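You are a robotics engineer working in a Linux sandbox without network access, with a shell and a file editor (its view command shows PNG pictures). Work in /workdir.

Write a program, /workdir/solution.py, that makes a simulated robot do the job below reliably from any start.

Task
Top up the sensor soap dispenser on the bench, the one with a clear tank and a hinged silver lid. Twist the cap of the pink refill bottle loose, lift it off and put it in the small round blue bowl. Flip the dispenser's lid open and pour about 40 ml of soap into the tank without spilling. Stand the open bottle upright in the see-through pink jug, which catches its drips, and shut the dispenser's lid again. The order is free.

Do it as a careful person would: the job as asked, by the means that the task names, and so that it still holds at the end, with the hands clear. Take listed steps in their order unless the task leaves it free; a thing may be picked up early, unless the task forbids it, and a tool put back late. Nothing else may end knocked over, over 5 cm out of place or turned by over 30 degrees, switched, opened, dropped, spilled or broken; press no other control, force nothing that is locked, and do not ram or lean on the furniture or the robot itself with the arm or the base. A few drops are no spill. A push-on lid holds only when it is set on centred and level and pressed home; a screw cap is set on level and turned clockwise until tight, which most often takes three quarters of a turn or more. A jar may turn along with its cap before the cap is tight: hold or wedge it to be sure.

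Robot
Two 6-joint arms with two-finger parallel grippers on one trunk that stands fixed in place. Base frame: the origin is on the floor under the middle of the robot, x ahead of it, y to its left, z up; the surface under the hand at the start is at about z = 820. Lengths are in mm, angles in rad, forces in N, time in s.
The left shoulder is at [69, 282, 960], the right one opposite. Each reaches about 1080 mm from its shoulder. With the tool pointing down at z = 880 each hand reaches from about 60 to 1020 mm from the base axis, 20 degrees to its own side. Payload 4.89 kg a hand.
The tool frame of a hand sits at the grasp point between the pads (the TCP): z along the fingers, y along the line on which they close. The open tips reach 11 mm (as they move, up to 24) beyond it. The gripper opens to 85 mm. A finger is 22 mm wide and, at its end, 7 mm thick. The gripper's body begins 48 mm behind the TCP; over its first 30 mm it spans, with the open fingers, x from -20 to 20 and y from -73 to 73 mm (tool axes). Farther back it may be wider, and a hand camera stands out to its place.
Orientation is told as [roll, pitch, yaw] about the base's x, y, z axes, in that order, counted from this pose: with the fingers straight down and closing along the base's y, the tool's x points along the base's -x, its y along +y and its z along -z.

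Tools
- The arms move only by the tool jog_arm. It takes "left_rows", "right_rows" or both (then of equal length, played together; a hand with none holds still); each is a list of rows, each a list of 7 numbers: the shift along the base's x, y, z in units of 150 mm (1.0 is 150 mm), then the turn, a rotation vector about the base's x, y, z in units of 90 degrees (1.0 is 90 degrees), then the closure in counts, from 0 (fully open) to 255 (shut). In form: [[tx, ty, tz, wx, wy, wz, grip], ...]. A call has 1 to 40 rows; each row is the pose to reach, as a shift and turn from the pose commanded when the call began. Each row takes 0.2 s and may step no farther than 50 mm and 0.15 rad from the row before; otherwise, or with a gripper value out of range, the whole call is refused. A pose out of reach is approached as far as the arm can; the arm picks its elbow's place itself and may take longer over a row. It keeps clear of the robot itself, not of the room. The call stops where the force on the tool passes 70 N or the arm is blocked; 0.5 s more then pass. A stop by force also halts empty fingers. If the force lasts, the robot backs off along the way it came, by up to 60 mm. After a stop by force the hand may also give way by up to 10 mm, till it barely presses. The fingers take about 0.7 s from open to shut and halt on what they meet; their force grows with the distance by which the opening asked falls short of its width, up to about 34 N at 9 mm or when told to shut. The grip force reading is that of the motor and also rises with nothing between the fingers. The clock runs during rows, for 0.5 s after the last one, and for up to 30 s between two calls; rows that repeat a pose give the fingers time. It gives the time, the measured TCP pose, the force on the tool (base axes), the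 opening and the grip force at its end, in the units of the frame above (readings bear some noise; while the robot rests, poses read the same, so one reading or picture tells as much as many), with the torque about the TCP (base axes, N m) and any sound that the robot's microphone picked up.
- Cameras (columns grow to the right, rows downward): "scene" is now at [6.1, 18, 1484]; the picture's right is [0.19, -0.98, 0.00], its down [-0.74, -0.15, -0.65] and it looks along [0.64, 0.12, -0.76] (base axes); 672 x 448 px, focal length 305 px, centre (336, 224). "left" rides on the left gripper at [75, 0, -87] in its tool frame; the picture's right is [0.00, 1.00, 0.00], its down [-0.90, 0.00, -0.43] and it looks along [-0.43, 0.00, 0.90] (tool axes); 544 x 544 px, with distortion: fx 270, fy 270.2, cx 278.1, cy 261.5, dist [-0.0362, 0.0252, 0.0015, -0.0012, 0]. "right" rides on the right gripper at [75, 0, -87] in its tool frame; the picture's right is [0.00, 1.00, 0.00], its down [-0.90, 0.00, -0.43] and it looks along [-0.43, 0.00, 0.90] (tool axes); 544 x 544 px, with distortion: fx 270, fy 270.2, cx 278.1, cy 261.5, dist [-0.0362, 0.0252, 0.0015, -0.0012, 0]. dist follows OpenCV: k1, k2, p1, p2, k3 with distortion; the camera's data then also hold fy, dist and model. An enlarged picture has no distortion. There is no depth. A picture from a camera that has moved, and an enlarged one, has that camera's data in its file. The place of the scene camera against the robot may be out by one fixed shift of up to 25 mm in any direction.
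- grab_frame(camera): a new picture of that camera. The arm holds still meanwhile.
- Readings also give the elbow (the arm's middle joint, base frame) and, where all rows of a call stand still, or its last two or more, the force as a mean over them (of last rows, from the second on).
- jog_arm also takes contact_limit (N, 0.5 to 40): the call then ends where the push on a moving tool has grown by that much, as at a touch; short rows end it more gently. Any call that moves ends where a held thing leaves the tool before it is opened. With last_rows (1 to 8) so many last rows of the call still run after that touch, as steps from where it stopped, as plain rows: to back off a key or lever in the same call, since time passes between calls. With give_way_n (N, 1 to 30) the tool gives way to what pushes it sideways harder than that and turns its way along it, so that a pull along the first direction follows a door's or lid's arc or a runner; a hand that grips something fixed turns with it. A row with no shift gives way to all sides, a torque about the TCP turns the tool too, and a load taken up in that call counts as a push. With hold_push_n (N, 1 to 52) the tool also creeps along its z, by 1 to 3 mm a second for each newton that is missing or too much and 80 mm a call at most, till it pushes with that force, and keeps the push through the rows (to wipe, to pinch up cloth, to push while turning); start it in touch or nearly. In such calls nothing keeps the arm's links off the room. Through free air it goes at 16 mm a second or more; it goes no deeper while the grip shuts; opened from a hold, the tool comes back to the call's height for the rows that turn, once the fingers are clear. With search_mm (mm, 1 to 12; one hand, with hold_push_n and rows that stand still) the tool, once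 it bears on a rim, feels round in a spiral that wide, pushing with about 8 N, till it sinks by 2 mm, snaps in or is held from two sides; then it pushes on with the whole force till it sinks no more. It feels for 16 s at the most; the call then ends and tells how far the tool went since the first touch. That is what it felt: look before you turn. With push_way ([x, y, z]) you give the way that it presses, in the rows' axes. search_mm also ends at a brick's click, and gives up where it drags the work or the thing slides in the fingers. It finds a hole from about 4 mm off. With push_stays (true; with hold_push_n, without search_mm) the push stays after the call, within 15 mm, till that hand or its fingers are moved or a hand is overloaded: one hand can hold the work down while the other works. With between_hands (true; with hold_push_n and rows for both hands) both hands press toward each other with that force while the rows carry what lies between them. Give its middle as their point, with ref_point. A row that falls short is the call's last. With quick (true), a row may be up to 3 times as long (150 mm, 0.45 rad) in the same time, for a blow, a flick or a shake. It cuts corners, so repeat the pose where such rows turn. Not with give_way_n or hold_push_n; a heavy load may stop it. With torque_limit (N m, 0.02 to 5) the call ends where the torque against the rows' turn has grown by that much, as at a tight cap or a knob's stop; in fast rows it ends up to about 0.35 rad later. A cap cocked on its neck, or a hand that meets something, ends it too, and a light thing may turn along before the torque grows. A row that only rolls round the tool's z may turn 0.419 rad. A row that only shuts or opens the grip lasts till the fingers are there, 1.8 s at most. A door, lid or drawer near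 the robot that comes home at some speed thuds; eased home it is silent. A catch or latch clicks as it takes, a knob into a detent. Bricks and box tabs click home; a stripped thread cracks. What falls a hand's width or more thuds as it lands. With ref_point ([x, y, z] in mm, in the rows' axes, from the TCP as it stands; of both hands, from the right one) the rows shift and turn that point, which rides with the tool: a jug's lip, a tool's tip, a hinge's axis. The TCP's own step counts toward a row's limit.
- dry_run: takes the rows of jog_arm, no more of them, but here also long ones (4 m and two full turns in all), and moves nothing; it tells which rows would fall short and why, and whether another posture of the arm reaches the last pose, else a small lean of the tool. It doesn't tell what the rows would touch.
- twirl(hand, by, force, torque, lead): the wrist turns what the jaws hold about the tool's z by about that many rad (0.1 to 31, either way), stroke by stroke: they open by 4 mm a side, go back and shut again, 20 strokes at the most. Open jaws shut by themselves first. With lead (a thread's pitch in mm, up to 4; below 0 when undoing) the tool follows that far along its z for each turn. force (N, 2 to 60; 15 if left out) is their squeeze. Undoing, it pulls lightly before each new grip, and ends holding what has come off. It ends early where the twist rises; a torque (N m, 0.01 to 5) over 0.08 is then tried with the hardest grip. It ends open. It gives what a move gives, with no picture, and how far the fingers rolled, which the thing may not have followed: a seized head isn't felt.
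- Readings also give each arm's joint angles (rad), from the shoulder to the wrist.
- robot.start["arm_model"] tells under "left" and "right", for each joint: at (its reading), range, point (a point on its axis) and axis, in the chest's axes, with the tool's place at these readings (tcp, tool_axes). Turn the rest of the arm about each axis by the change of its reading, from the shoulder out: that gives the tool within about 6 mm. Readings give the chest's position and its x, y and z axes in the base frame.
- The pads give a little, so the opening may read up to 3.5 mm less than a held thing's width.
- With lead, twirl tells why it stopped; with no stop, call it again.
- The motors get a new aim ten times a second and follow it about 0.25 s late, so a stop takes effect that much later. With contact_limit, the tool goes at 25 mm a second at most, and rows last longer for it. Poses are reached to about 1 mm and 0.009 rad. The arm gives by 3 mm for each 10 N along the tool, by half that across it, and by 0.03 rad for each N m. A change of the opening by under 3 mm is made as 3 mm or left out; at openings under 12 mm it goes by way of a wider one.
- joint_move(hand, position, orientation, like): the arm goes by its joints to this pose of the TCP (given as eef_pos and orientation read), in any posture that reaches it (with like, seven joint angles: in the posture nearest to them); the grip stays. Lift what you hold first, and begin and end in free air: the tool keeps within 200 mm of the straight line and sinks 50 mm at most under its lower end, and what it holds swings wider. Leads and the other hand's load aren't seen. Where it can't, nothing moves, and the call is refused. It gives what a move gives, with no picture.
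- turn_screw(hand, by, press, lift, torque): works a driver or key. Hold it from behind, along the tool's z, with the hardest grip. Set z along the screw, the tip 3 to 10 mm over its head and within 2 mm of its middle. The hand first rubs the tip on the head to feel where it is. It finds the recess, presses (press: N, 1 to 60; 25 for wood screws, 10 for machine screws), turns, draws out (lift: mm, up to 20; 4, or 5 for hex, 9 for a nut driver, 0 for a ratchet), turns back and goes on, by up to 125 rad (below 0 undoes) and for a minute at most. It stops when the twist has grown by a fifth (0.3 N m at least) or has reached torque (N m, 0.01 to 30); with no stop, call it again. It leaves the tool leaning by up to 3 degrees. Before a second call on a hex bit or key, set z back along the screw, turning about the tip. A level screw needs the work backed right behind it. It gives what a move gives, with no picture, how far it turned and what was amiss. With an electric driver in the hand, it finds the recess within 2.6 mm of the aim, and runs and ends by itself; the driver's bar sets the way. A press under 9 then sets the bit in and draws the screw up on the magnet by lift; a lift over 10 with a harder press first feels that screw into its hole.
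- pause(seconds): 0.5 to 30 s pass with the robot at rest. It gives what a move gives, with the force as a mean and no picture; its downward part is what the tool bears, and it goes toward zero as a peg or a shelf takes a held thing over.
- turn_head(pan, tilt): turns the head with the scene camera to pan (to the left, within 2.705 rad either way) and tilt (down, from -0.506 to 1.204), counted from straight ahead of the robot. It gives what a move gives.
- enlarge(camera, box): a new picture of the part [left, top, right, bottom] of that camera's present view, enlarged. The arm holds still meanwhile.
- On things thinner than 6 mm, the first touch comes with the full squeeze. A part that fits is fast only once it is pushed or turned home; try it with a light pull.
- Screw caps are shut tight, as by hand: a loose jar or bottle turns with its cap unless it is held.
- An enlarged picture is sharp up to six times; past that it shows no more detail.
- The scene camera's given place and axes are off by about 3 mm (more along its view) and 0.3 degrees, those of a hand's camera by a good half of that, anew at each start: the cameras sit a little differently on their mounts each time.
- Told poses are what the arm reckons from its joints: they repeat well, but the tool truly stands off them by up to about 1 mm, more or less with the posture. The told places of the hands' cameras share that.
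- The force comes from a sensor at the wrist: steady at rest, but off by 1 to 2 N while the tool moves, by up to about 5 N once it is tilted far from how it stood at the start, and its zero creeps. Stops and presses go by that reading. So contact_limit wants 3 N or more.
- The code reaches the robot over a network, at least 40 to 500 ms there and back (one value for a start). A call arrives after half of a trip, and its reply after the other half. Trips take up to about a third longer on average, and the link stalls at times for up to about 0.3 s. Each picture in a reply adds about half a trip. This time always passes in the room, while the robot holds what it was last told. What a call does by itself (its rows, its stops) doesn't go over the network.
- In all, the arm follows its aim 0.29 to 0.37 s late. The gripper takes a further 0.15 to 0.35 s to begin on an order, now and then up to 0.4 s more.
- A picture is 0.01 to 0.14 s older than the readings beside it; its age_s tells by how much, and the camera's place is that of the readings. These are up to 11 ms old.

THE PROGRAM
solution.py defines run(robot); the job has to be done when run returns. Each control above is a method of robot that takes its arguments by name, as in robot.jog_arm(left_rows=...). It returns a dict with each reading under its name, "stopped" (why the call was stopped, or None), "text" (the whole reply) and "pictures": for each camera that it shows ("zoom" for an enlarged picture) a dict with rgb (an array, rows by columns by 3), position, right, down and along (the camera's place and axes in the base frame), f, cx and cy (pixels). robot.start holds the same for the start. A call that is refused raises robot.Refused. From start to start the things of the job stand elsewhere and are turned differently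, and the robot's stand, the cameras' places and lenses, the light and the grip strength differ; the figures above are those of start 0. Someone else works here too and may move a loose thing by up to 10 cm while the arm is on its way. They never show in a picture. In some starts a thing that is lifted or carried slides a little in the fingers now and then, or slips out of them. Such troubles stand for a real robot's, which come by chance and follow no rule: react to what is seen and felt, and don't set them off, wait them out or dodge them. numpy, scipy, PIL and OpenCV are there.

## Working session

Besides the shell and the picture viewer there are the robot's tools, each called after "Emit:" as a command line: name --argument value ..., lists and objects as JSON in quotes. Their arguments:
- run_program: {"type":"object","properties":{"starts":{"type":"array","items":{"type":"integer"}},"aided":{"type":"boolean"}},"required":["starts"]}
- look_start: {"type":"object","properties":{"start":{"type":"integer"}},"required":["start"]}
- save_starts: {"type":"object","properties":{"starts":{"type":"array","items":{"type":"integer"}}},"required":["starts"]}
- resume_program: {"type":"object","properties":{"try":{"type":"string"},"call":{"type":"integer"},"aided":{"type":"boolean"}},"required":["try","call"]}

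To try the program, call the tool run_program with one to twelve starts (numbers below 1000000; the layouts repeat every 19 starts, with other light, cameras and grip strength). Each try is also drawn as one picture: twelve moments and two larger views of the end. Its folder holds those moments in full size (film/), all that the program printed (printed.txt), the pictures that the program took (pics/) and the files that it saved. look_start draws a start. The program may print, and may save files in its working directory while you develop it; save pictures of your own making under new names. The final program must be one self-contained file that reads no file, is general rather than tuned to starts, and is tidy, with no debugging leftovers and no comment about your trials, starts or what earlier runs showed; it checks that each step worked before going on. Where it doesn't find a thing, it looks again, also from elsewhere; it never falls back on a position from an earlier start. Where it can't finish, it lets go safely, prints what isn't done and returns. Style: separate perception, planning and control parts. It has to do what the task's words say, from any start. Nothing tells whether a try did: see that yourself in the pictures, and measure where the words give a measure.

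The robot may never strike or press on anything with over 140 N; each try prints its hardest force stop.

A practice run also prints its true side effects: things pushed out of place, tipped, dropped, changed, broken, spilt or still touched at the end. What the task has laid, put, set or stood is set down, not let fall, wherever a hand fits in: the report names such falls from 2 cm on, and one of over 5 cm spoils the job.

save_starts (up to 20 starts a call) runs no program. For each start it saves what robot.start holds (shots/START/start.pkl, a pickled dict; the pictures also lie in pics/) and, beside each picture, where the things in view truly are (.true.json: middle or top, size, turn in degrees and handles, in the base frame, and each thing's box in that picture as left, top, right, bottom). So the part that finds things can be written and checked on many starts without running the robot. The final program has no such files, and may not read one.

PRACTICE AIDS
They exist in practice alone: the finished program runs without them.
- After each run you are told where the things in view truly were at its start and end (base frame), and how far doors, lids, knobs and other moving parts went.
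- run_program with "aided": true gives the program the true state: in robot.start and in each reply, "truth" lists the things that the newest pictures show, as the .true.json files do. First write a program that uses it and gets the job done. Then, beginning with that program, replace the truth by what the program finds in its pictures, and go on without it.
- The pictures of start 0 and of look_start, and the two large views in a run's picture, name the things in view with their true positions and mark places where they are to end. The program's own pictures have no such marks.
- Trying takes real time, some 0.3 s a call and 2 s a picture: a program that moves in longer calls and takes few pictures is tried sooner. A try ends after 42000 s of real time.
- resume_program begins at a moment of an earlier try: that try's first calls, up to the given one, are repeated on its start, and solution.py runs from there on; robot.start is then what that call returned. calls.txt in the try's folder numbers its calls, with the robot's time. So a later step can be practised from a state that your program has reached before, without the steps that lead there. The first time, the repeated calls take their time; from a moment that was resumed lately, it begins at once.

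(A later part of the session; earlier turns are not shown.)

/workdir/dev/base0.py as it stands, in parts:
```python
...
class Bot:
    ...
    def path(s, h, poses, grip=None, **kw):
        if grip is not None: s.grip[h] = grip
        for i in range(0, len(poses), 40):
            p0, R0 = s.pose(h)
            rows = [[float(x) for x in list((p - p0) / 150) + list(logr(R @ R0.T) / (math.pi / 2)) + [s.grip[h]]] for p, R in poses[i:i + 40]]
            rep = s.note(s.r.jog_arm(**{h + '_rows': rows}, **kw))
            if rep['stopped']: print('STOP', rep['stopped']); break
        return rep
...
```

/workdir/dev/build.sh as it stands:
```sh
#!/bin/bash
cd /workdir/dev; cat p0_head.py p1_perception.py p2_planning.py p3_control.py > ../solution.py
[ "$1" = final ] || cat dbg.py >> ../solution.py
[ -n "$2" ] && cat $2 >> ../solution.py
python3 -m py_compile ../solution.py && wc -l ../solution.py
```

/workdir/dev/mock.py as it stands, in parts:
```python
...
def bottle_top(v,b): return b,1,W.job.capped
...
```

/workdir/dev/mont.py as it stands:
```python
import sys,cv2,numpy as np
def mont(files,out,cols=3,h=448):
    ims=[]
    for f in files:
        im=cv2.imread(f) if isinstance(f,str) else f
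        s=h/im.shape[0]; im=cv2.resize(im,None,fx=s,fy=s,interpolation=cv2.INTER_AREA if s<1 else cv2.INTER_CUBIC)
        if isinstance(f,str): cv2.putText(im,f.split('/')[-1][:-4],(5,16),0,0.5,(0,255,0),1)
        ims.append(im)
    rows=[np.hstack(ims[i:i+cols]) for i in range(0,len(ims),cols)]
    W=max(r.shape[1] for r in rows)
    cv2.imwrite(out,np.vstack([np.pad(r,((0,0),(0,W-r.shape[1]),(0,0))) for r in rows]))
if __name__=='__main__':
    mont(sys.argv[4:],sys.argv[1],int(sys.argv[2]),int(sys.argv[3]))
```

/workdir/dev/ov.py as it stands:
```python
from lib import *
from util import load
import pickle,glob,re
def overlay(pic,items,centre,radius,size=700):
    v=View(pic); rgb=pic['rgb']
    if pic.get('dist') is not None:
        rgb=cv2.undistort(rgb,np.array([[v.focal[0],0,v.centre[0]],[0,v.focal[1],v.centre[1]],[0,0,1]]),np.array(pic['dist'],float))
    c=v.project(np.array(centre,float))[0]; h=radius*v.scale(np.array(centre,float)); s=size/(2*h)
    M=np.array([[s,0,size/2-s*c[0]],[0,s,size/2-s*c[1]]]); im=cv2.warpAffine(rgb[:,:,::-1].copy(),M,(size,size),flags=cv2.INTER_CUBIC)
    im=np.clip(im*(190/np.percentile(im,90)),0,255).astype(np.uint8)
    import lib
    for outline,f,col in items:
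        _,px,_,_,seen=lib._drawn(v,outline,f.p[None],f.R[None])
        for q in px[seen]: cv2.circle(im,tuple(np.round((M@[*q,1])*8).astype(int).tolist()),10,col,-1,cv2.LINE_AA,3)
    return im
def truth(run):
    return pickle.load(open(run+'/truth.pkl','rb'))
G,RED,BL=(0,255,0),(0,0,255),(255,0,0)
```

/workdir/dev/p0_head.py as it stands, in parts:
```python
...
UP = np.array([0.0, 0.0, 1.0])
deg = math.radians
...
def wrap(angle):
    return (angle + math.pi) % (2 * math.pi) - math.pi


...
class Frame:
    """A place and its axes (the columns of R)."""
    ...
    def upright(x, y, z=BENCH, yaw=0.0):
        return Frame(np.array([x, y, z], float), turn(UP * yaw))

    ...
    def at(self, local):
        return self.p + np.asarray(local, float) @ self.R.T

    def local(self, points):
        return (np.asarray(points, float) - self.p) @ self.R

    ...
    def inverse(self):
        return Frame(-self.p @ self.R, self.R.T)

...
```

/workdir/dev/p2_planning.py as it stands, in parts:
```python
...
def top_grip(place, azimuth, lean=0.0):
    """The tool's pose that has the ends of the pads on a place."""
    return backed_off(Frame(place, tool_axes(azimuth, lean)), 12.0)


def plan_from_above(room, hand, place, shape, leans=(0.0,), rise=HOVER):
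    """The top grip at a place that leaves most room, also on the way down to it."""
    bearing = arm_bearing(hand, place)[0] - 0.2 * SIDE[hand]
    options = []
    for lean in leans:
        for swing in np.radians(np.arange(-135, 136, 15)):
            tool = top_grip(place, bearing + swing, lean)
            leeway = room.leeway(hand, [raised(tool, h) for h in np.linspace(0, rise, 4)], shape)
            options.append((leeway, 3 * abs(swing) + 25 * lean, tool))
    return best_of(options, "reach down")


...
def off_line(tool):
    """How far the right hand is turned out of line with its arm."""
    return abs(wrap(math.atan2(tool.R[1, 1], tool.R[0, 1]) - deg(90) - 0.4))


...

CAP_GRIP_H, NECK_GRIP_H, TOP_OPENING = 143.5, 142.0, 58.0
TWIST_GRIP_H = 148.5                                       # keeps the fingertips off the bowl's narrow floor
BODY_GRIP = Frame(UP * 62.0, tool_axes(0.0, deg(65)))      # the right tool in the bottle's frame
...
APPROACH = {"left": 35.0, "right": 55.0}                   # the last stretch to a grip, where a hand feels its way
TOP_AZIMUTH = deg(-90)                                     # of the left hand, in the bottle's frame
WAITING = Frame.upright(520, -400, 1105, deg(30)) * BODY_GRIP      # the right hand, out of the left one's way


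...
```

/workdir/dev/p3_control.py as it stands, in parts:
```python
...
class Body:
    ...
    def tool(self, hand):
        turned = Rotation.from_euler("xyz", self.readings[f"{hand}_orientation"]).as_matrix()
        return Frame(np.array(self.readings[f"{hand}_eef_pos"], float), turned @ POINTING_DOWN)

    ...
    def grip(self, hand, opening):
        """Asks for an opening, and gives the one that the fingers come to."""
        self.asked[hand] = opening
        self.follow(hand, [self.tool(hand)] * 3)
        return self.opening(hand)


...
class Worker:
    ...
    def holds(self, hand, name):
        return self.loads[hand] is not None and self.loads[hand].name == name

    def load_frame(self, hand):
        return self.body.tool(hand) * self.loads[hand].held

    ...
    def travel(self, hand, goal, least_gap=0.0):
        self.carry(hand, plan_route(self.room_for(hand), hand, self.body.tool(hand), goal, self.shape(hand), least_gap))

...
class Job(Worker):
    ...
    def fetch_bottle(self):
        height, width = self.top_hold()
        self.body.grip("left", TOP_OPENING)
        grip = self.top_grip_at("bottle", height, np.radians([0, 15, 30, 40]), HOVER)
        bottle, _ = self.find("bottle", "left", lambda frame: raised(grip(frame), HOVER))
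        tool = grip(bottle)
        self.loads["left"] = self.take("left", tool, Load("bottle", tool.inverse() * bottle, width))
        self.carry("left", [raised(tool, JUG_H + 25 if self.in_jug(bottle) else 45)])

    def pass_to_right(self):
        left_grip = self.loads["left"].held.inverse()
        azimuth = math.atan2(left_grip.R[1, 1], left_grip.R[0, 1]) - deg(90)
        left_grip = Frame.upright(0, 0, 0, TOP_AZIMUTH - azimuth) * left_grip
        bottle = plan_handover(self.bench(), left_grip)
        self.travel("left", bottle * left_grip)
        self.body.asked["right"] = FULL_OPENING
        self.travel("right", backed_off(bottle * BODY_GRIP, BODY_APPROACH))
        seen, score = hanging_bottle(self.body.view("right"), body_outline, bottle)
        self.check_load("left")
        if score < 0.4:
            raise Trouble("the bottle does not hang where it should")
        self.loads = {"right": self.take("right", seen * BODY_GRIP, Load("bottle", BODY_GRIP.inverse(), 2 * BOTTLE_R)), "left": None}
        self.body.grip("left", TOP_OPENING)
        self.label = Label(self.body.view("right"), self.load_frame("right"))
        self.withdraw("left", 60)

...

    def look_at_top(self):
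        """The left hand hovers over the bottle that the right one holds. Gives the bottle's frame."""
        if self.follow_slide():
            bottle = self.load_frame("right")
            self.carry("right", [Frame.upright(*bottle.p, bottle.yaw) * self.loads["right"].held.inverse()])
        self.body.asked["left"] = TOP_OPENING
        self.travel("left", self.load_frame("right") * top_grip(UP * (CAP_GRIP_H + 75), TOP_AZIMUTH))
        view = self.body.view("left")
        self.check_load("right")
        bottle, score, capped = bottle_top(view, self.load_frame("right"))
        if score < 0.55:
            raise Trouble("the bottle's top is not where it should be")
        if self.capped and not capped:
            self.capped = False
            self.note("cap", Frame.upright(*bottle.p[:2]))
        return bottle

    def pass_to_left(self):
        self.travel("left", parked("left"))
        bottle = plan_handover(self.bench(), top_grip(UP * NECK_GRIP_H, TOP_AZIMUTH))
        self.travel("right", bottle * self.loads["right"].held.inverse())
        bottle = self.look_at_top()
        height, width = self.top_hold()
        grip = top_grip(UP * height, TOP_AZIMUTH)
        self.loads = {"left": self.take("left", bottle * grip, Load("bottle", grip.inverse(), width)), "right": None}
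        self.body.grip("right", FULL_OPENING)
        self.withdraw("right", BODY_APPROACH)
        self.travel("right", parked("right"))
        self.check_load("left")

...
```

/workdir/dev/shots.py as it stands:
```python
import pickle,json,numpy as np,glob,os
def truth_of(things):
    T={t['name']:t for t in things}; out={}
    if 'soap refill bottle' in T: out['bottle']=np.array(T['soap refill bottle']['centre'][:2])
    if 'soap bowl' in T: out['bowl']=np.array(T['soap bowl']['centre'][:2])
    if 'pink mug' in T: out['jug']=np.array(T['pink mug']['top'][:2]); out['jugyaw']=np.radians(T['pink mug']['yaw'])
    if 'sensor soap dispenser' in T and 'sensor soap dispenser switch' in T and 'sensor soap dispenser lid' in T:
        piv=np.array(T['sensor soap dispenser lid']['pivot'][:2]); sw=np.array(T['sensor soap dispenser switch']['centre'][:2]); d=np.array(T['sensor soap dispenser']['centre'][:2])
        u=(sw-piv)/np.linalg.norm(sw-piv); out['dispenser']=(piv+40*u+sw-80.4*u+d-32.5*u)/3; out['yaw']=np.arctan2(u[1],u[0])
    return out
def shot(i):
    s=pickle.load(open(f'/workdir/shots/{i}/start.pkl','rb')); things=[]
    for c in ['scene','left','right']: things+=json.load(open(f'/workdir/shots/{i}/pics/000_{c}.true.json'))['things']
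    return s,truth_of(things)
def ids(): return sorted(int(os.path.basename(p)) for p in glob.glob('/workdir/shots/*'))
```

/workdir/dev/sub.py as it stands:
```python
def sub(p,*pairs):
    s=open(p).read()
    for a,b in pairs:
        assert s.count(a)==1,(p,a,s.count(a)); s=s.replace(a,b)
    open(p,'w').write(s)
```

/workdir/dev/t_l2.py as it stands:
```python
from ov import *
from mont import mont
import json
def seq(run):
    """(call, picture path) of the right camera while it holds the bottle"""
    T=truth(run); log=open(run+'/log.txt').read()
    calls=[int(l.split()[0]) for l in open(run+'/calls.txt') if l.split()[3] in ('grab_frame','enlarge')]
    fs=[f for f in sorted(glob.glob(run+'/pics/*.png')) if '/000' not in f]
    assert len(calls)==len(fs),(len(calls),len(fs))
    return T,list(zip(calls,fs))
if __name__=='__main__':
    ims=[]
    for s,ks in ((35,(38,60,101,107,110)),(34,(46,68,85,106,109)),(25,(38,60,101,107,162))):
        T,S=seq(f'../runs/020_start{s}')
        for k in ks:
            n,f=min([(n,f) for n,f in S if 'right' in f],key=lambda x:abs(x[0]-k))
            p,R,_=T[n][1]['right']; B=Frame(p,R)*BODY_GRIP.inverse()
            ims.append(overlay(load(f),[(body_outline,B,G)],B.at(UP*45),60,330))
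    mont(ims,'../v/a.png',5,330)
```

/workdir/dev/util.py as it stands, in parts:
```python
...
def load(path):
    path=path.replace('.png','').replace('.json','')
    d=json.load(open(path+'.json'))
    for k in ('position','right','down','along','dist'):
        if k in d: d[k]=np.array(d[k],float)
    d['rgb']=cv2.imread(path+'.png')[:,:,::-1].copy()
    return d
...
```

```bash
cd /workdir; for s in 35 25; do echo "## $s"; sed -n '/== lay_cap/,$p' runs/021_start$s/log.txt | grep -v "label\|\] read\|mount\|STOP jog_arm.*force on the tool changed\|soap_in\|plan_hand" | cut -c1-140; done
```

```text
## 35
[47 t116] == lay_cap_in_bowl
[51 t136] pinpoint bowl score 0.81 [567.6, 95.5] err [-1.4, 3.5]
[51 t136] INJECT bowl [607.6, 26.3, 820.0]
[53 t144] feel left met True at [608.3, 26.0, 852.1] short 10.1
[54 t146] grip left 39 -> 39.2 F [0.4, 0.4, 0.6]
[55 t148] == check_cap_in_bowl
[58 t150] pinpoint bowl score 0.95 [568.2, 95.8] err [-0.8, 3.8]
[58 t150] cap_in_bowl False
[59 t152] grip left 58 -> 58.5 F [0.8, 0.1, -0.2]
[61 t154] pinpoint cap score 0.97 [609.0, 27.9] err [1.0, 0.9]
[64 t160] feel left met False at [608.8, 28.1, 849.5] short 0.3
[65 t162] grip left 0 -> 33.3 F [0.5, 0.1, 0.6]
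[66 t164] == lay_cap_in_bowl
[69 t168] pinpoint bowl score 0.94 [568.0, 96.0] err [-1.0, 4.0]
[71 t175] feel left met True at [568.4, 95.9, 857.1] short 6.1
[72 t176] grip left 39 -> 38.9 F [-0.1, 0.5, 0.6]
[73 t178] == check_cap_in_bowl
[76 t181] MOVED bowl [569.0, 92.0, 840.0] [570.0, 96.0, 840.0]
[76 t181] pinpoint bowl score 0.95 [568.9, 99.5] err [-1.1, 3.5]
[76 t181] cap_in_bowl True
[76 t181] == pour
[80 t189] pinpoint open dispenser score 0.55 [521.2, -426.9] err [-0.4, 3.7] yaw -0.5
[83 t200] SLIDE [0.6, 0.0, -0.6] -2.5  true-est [1.6, 0.7, -2.4] tilt 32.6/33
[101 t216] SLIDE [2.5, 0.0, -1.2] -3.5  true-est [1.1, 0.1, -2.0] tilt 56.9/58
[174 t288] == pass_to_left
[179 t306] bottle_top 0.84 False
[181 t310] feel left met False at [509.7, 0.3, 1039.3] short 0.6
[182 t312] grip left 0 -> 27.2 F [0.9, 1.0, 1.3]
[183 t314] grip right 85 -> 85.1 F [1.0, 0.7, -1.9]
[185 t320] == stand_bottle_in_jug
[187 t326] pinpoint jug score 0.69 [575.7, 225.4] err [-2.3, 2.4]
[187 t326] INJECT jug [575.7, 75.4, 820.0]
[187 t326] hang 0.82 [0.6, -0.0, -6.9] [1.2, 0.1, 0.0]  true-est [-0.1, -1.8, -0.6] tilt 1.3/0
[189 t336] feel left met True at [574.1, 74.7, 1026.0] short 55.1
[190 t338] TROUBLE in stand_bottle_in_jug the bottle did not come down where it should
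[190 t338] == stand_bottle_in_jug
[192 t342] pinpoint jug score 0.67 [576.9, 226.2] err [-1.1, 3.2]
[192 t342] hang 0.79 [0.1, 0.9, -0.5] [-0.5, 0.0, 0.0]  true-est [-0.9, -2.0, -3.9] tilt 0.7/0
[195 t355] feel left met True at [576.3, 224.7, 989.2] short 17.8
[196 t357] grip left 58 -> 58.8 F [0.5, 0.7, 0.6]
[197 t358] == check_bottle_in_jug
[199 t360] pinpoint open bottle score 0.96 [579.5, 223.9] err [0.5, -0.1]
[199 t360] pinpoint jug score 0.83 [576.9, 225.9] err [-1.1, 2.9]
[200 t363] == shut_lid
[202 t365] pinpoint open dispenser score 0.81 [521.7, -429.7] err [0.1, 1.0] yaw 0.8
[205 t381] SOUND heard: thud
[205 t381] feel right met True at [534.7, -426.1, 1002.3] short 12.2
[208 t384] pinpoint dispenser score 0.83 [522.5, -429.7] err [0.9, 0.9] yaw 0.4
## 25
[47 t124] == lay_cap_in_bowl
[51 t146] pinpoint bowl score 0.97 [441.4, 194.8] err [0.4, 0.8]
[51 t146] INJECT bowl [441.4, 114.8, 820.0]
[53 t154] feel left met True at [441.9, 114.7, 850.7] short 8.7
[54 t156] grip left 38 -> 38.4 F [-0.4, -0.4, -0.2]
[55 t158] == check_cap_in_bowl
[58 t161] pinpoint bowl score 0.96 [441.4, 194.7] err [0.4, 0.7]
[58 t161] cap_in_bowl False
[59 t163] grip left 58 -> 58.4 F [0.1, -0.7, -0.5]
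[61 t165] pinpoint cap score 0.96 [444.1, 112.3] err [2.1, -1.7]
[64 t171] feel left met False at [443.6, 111.9, 849.8] short 0.7
[65 t174] grip left 0 -> 33.2 F [-0.4, -0.3, 0.4]
[66 t176] == lay_cap_in_bowl
[69 t180] pinpoint bowl score 0.94 [441.3, 194.5] err [0.3, 0.5]
[71 t188] feel left met True at [441.3, 194.7, 858.7] short 7.7
[72 t190] grip left 38 -> 38.4 F [-0.5, -0.5, 0.1]
[73 t192] == check_cap_in_bowl
[76 t194] pinpoint bowl score 0.96 [441.6, 194.7] err [0.6, 0.7]
[76 t194] cap_in_bowl True
[76 t194] == pour
[80 t203] pinpoint open dispenser score 0.60 [477.6, -343.6] err [4.3, -3.7] yaw -1.0
[177 t307] == pass_to_left
[182 t326] bottle_top 0.92 False
[184 t331] feel left met False at [508.5, 47.8, 1039.1] short 0.7
[185 t333] grip left 0 -> 28.0 F [0.8, 0.4, -0.2]
[186 t335] grip right 85 -> 85.3 F [1.2, -1.6, 0.0]
[188 t341] == stand_bottle_in_jug
[190 t349] pinpoint jug score 0.63 [501.2, 416.2] err [-1.8, -0.8]
[190 t349] INJECT jug [501.2, 266.2, 820.0]
[190 t349] hang 0.78 [-0.6, 0.4, 0.0] [0.1, -0.2, 0.0]  true-est [0.9, -0.1, -1.5] tilt 0.3/1
[193 t364] feel left met True at [501.9, 267.1, 980.0] short 16.0
[194 t365] grip left 58 -> 58.8 F [-0.3, 0.0, 0.5]
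[195 t367] == check_bottle_in_jug
[197 t369] pinpoint open bottle score 0.93 [500.6, 266.3] err [-0.4, 0.3]
[197 t369] pinpoint jug score 0.86 [503.3, 419.9] err [0.3, 2.9]
[197 t369] == fetch_bottle
[198 t371] grip left 58 -> 58.8 F [-0.6, -0.6, -0.4]
[200 t374] pinpoint open bottle score 0.95 [501.0, 265.7] err [-0.0, -0.3]
[202 t379] feel left met False at [501.4, 264.8, 974.6] short 1.2
[203 t381] grip left 0 -> 28.0 F [-0.4, 0.0, 0.6]
[204 t382] == stand_bottle_in_jug
[206 t389] pinpoint jug score 0.67 [501.8, 419.4] err [-1.2, 2.4]
[206 t389] hang 0.80 [-0.6, 0.4, 0.0] [0.2, -0.2, 0.0]  true-est [-0.5, 1.4, -0.4] tilt 0.5/1
[209 t402] feel left met True at [502.6, 419.7, 978.5] short 14.5
[210 t404] grip left 58 -> 58.4 F [-0.6, -0.4, 0.1]
[211 t406] == check_bottle_in_jug
[213 t407] pinpoint open bottle score 0.96 [501.6, 419.0] err [1.6, 0.0]
[213 t407] pinpoint jug score 0.84 [502.6, 419.5] err [-0.4, 2.5]
[214 t411] == shut_lid
[216 t413] pinpoint open dispenser score 0.79 [474.1, -339.4] err [0.9, 0.5] yaw 0.4
[219 t429] feel right met True at [461.7, -335.0, 1001.7] short 11.6
[222 t432] pinpoint dispenser score 0.74 [472.9, -339.6] err [-0.3, 0.3] yaw 0.3
```

```bash
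cd /workdir/dev; grep "label\|SLIDE" ../runs/021_start36/log.txt | awk 'NR%4==1 || NR>31' | cut -c1-120; cat > /tmp/t.py <<'E'
import sys; sys.path.insert(0,'/workdir/dev')
from t_l2 import *
T,S=seq('../runs/021_start36'); ims=[]
for n,f in S:
    if n in (38,79,167,170,177,197):
        H=T[n][1]; R=Frame(*H['right'][:2]); b={x['name']:x for x in T[n][0]}.get('soap refill bottle'); B=R*BODY_GRIP.inverse()
        print(n,f[-13:],B.local(b['centre']).round(1),b['tilt'],math.degrees(B.tilt))
        ims.append(overlay(load(f),[(body_outline,B,G)],B.at(UP*(45 if 'right' in f else 110)),65 if 'right' in f else 90,400))
mont(ims,'../v/a.png',3,400)
E
python3 /tmp/t.py
```

```text
[40 t85] label [-0.0, 0.0, -0.0] 0.0  true-est [-0.3, -1.0, -0.3] tilt 0.8/0
[90 t209] label [-0.0, 0.0, -0.0] 0.0  true-est [0.8, -0.5, -0.9] tilt 50.5/51
[102 t218] label [-0.0, 0.0, -0.0] 0.0  true-est [0.1, -0.1, -0.3] tilt 60.8/61
[114 t228] label [-0.0, 0.0, -0.0] 0.0  true-est [0.0, -0.8, -0.6] tilt 70.4/71
[126 t237] label [-0.0, 0.0, -0.0] 0.0  true-est [0.6, 0.2, 0.3] tilt 77.8/78
[138 t246] label [-0.0, 0.0, -0.0] 0.0  true-est [0.2, 0.5, -0.3] tilt 77.7/79
[150 t254] label [-0.0, 0.0, -0.0] 0.0  true-est [-0.0, -0.5, 0.0] tilt 80.0/81
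[167 t287] SLIDE [-0.1, -0.0, -5.4] -5.6  true-est [0.9, -0.6, -1.6] tilt 5.6/3
[195 t336] label [0.0, 0.0, -0.0] 0.0  true-est [1.1, -0.0, -1.2] tilt 0.2/3
38 050_right.png [-0.2 -1.  73.6] 0 0.7564590803605253
79 101_right.png [-2.5 -0.1 71.6] 1 0.12824534098661905
167 197_right.png [-1.8 -0.6 64.7] 3 3.80810748002818
170 /200_left.png [-1.4 -0.6 65.2] 3 9.598321100513125
177 208_right.png [-1.5 -0.4 65. ] 3 9.425141994072483
197 /230_left.png [-1.6  0.1 65.3] 3 9.366847910180894
```

View /workdir/v/a.png

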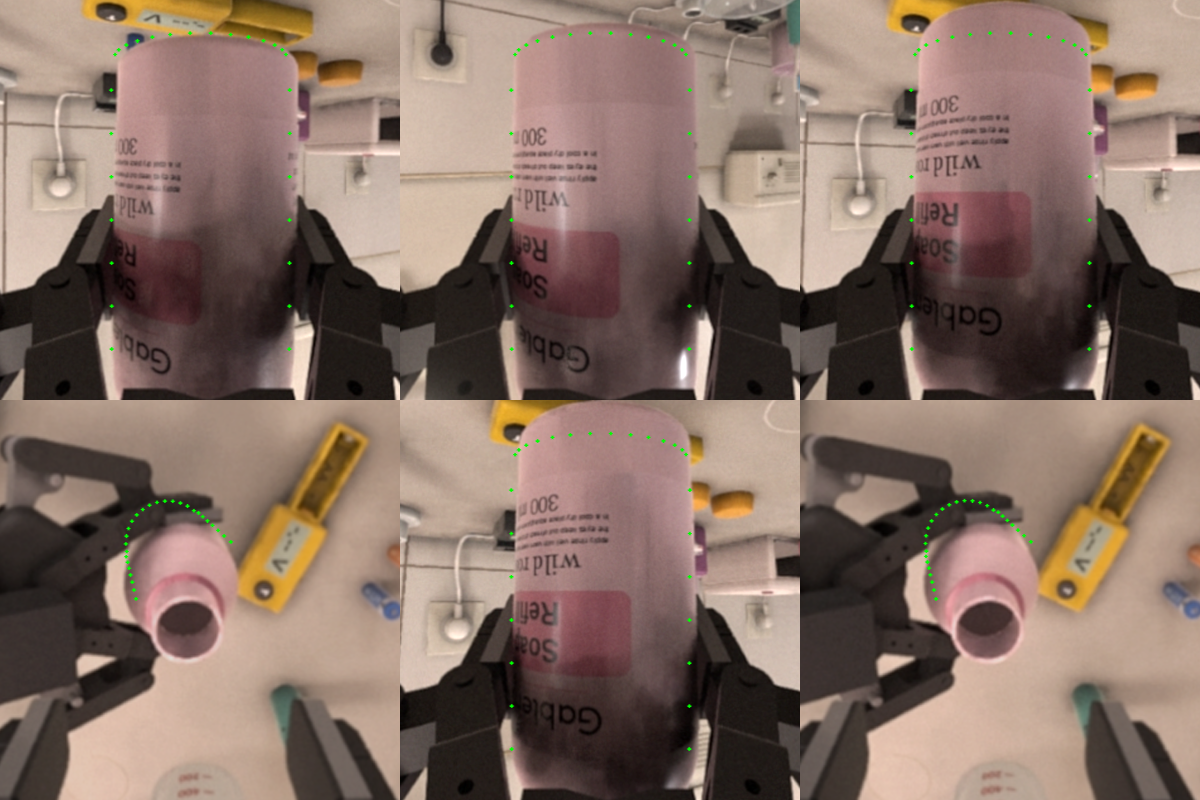

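```bash
cd /workdir/dev; cat > /tmp/t.py <<'E'
import sys; sys.path.insert(0,'/workdir/dev')
from t_l2 import *
T,S=seq('../runs/021_start36')
for n,pos in ((170,[566.8, 153.1, 1051.3]),(197,[563.2, 150.1, 1057.1])):
    H=T[n][1]; R=Frame(*H['right'][:2]); L=Frame(np.array(pos),H['left'][1])
    for y in (29,36,-29,-36):
        print(n,y,R.local(L.at([0,y,17])).round(1))
for h,o in ((142,58),(142,44),(148.5,58),(148.5,46),(148.5,42)):
    L=top_grip(UP*h,TOP_AZIMUTH); print(h,o,[BODY_GRIP.local(L.at([0,s*(o/2+7),20])).round(0) for s in (1,-1)])
# picture of the right hand from the left camera
ims=[]
for n,f in S:
    if n in (42,170):
        H=T[n][1]; R=Frame(*H['right'][:2]); pic=load(f)
        def box(e,pts=np.array([(x,y,z) for x in (-20,-40,-55) for y in (-20,20) for z in (-48,-70,-110)],float)):
            return pts[None],np.ones((1,len(pts),3)),np.ones((1,len(pts)),bool)
        ims.append(overlay(pic,[],R.at([-20,0,-60]),90,600))
mont(ims,'../v/a.png',2,600)
E
python3 /tmp/t.py; ls ../runs/021_start36/film
```

```text
170 29 [-87.    0.3 -22.8]
170 36 [-90.9   0.3 -17. ]
170 -29 [-54.3   0.  -70.7]
170 -36 [-50.3  -0.  -76.5]
197 29 [-87.5  -0.3 -23.6]
197 36 [-91.4  -0.2 -17.8]
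197 -29 [-54.9  -0.7 -71.5]
197 -36 [-50.9  -0.8 -77.3]
142 58 [array([-80.,   0.,   2.]), array([-50.,  -0., -63.])]
142 44 [array([-78.,   0.,  -4.]), array([-53.,  -0., -57.])]
148.5 58 [array([-86.,   0.,  -1.]), array([-56.,  -0., -66.])]
148.5 46 [array([-84.,   0.,  -6.]), array([-58.,  -0., -60.])]
148.5 42 [array([-83.,   0.,  -8.]), array([-59.,  -0., -59.])]
00_0s.png
01_20s.png
02_46s.png
03_65s.png
04_93s.png
05_147s.png
06_184s.png
07_230s.png
08_287s.png
09_340s.png
10_424s.png
11_504s.png
```

View /workdir/v/a.png

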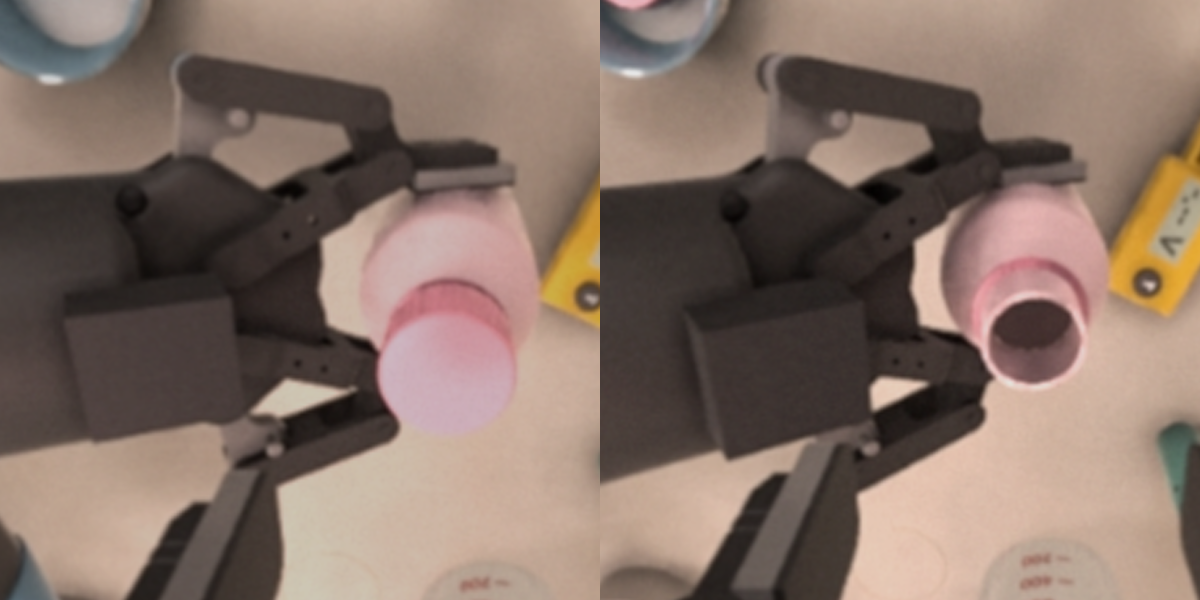

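```bash
cd /workdir/dev; python3 - <<'E'
from sub import sub
sub('p2_planning.py',
('''CAP_GRIP_H, NECK_GRIP_H, TOP_OPENING = 143.5, 142.0, 58.0
''','''CAP_GRIP_H, NECK_GRIP_H = 143.5, 142.0
TOP_OPENING, HANDOVER_OPENING = 58.0, 47.0
'''),
('''TOP_AZIMUTH = deg(-90)                                     # of the left hand, in the bottle's frame
''','''TOP_AZIMUTH = deg(-90)                                     # of the left hand, in the bottle's frame
ACROSS = deg(-90)                                          # turns the left fingers clear of the right hand
'''),
('''def plan_from_above(''','''def azimuth_of(tool):
    return math.atan2(-tool.R[0, 1], tool.R[1, 1])


def plan_from_above('''),
("abs(wrap(math.atan2(tool.R[1, 1], tool.R[0, 1]) - deg(90) - 0.4))","abs(wrap(azimuth_of(tool) - 0.4))"))
sub('p3_control.py',
('''        tool = grip(bottle)
        self.loads["left"]''','''        tool = grip(bottle)
        bottle = Frame.upright(*bottle.p, azimuth_of(tool) - TOP_AZIMUTH)
        self.loads["left"]'''),
('''        azimuth = math.atan2(left_grip.R[1, 1], left_grip.R[0, 1]) - deg(90)
        left_grip = Frame.upright(0, 0, 0, TOP_AZIMUTH - azimuth) * left_grip
''',''),
('''        self.body.grip("left", TOP_OPENING)
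        self.label''','''        self.body.grip("left", HANDOVER_OPENING)
        self.label'''),
('''    def look_at_top(self):
        """The left hand hovers over the bottle that the right one holds. Gives the bottle's frame."""''',
'''    def look_at_top(self, turned=0.0):
        """The left hand hovers over the bottle that the right one holds. Gives the bottle's frame,
        turned about its axis as asked."""'''),
('''        self.body.asked["left"] = TOP_OPENING
        self.travel("left", self.load_frame("right") * top_grip(UP * (CAP_GRIP_H + 75), TOP_AZIMUTH))
''','''        expected = self.load_frame("right") * Frame.upright(0, 0, 0, turned)
        self.body.asked["left"] = HANDOVER_OPENING
        self.travel("left", expected * top_grip(UP * (CAP_GRIP_H + 75), TOP_AZIMUTH))
'''),
('bottle_top(view, self.load_frame("right"))','bottle_top(view, expected)'),
('''top_grip(UP * NECK_GRIP_H, TOP_AZIMUTH))
        self.travel("right", bottle * self.loads["right"].held.inverse())
        bottle = self.look_at_top()''','''top_grip(UP * NECK_GRIP_H, TOP_AZIMUTH + ACROSS))
        self.travel("right", bottle * self.loads["right"].held.inverse())
        bottle = self.look_at_top(ACROSS)'''))
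E
(python3 mock.py 0 4 > /tmp/a.txt 2>&1 & python3 mock.py 4 8 > /tmp/b.txt 2>&1; wait); cat /tmp/a.txt /tmp/b.txt | cut -c1-250
```

```text
76 trials; motion s, cpu s [233.   3.] [252.   4.]
76 trials; motion s, cpu s [233.   3.] [255.   5.]
```

```bash
cd /workdir/dev; grep -n "ACROSS\|HANDOVER_OPENING\|azimuth_of" p2_planning.py p3_control.py; ./build.sh dev; ls ../runs | tail -4
```

```text
p2_planning.py:201:def azimuth_of(tool):
p2_planning.py:259:    return abs(wrap(azimuth_of(tool) - 0.4))
p2_planning.py:286:TOP_OPENING, HANDOVER_OPENING = 58.0, 47.0
p2_planning.py:292:ACROSS = deg(-90)                                          # turns the left fingers clear of the right hand
p3_control.py:295:        bottle = Frame.upright(*bottle.p, azimuth_of(tool) - TOP_AZIMUTH)
p3_control.py:310:        self.body.grip("left", HANDOVER_OPENING)
p3_control.py:331:        self.body.asked["left"] = HANDOVER_OPENING
p3_control.py:345:        bottle = plan_handover(self.bench(), top_grip(UP * NECK_GRIP_H, TOP_AZIMUTH + ACROSS))
p3_control.py:347:        bottle = self.look_at_top(ACROSS)
1586 ../solution.py
020_start37
021_start25
021_start35
021_start36
```

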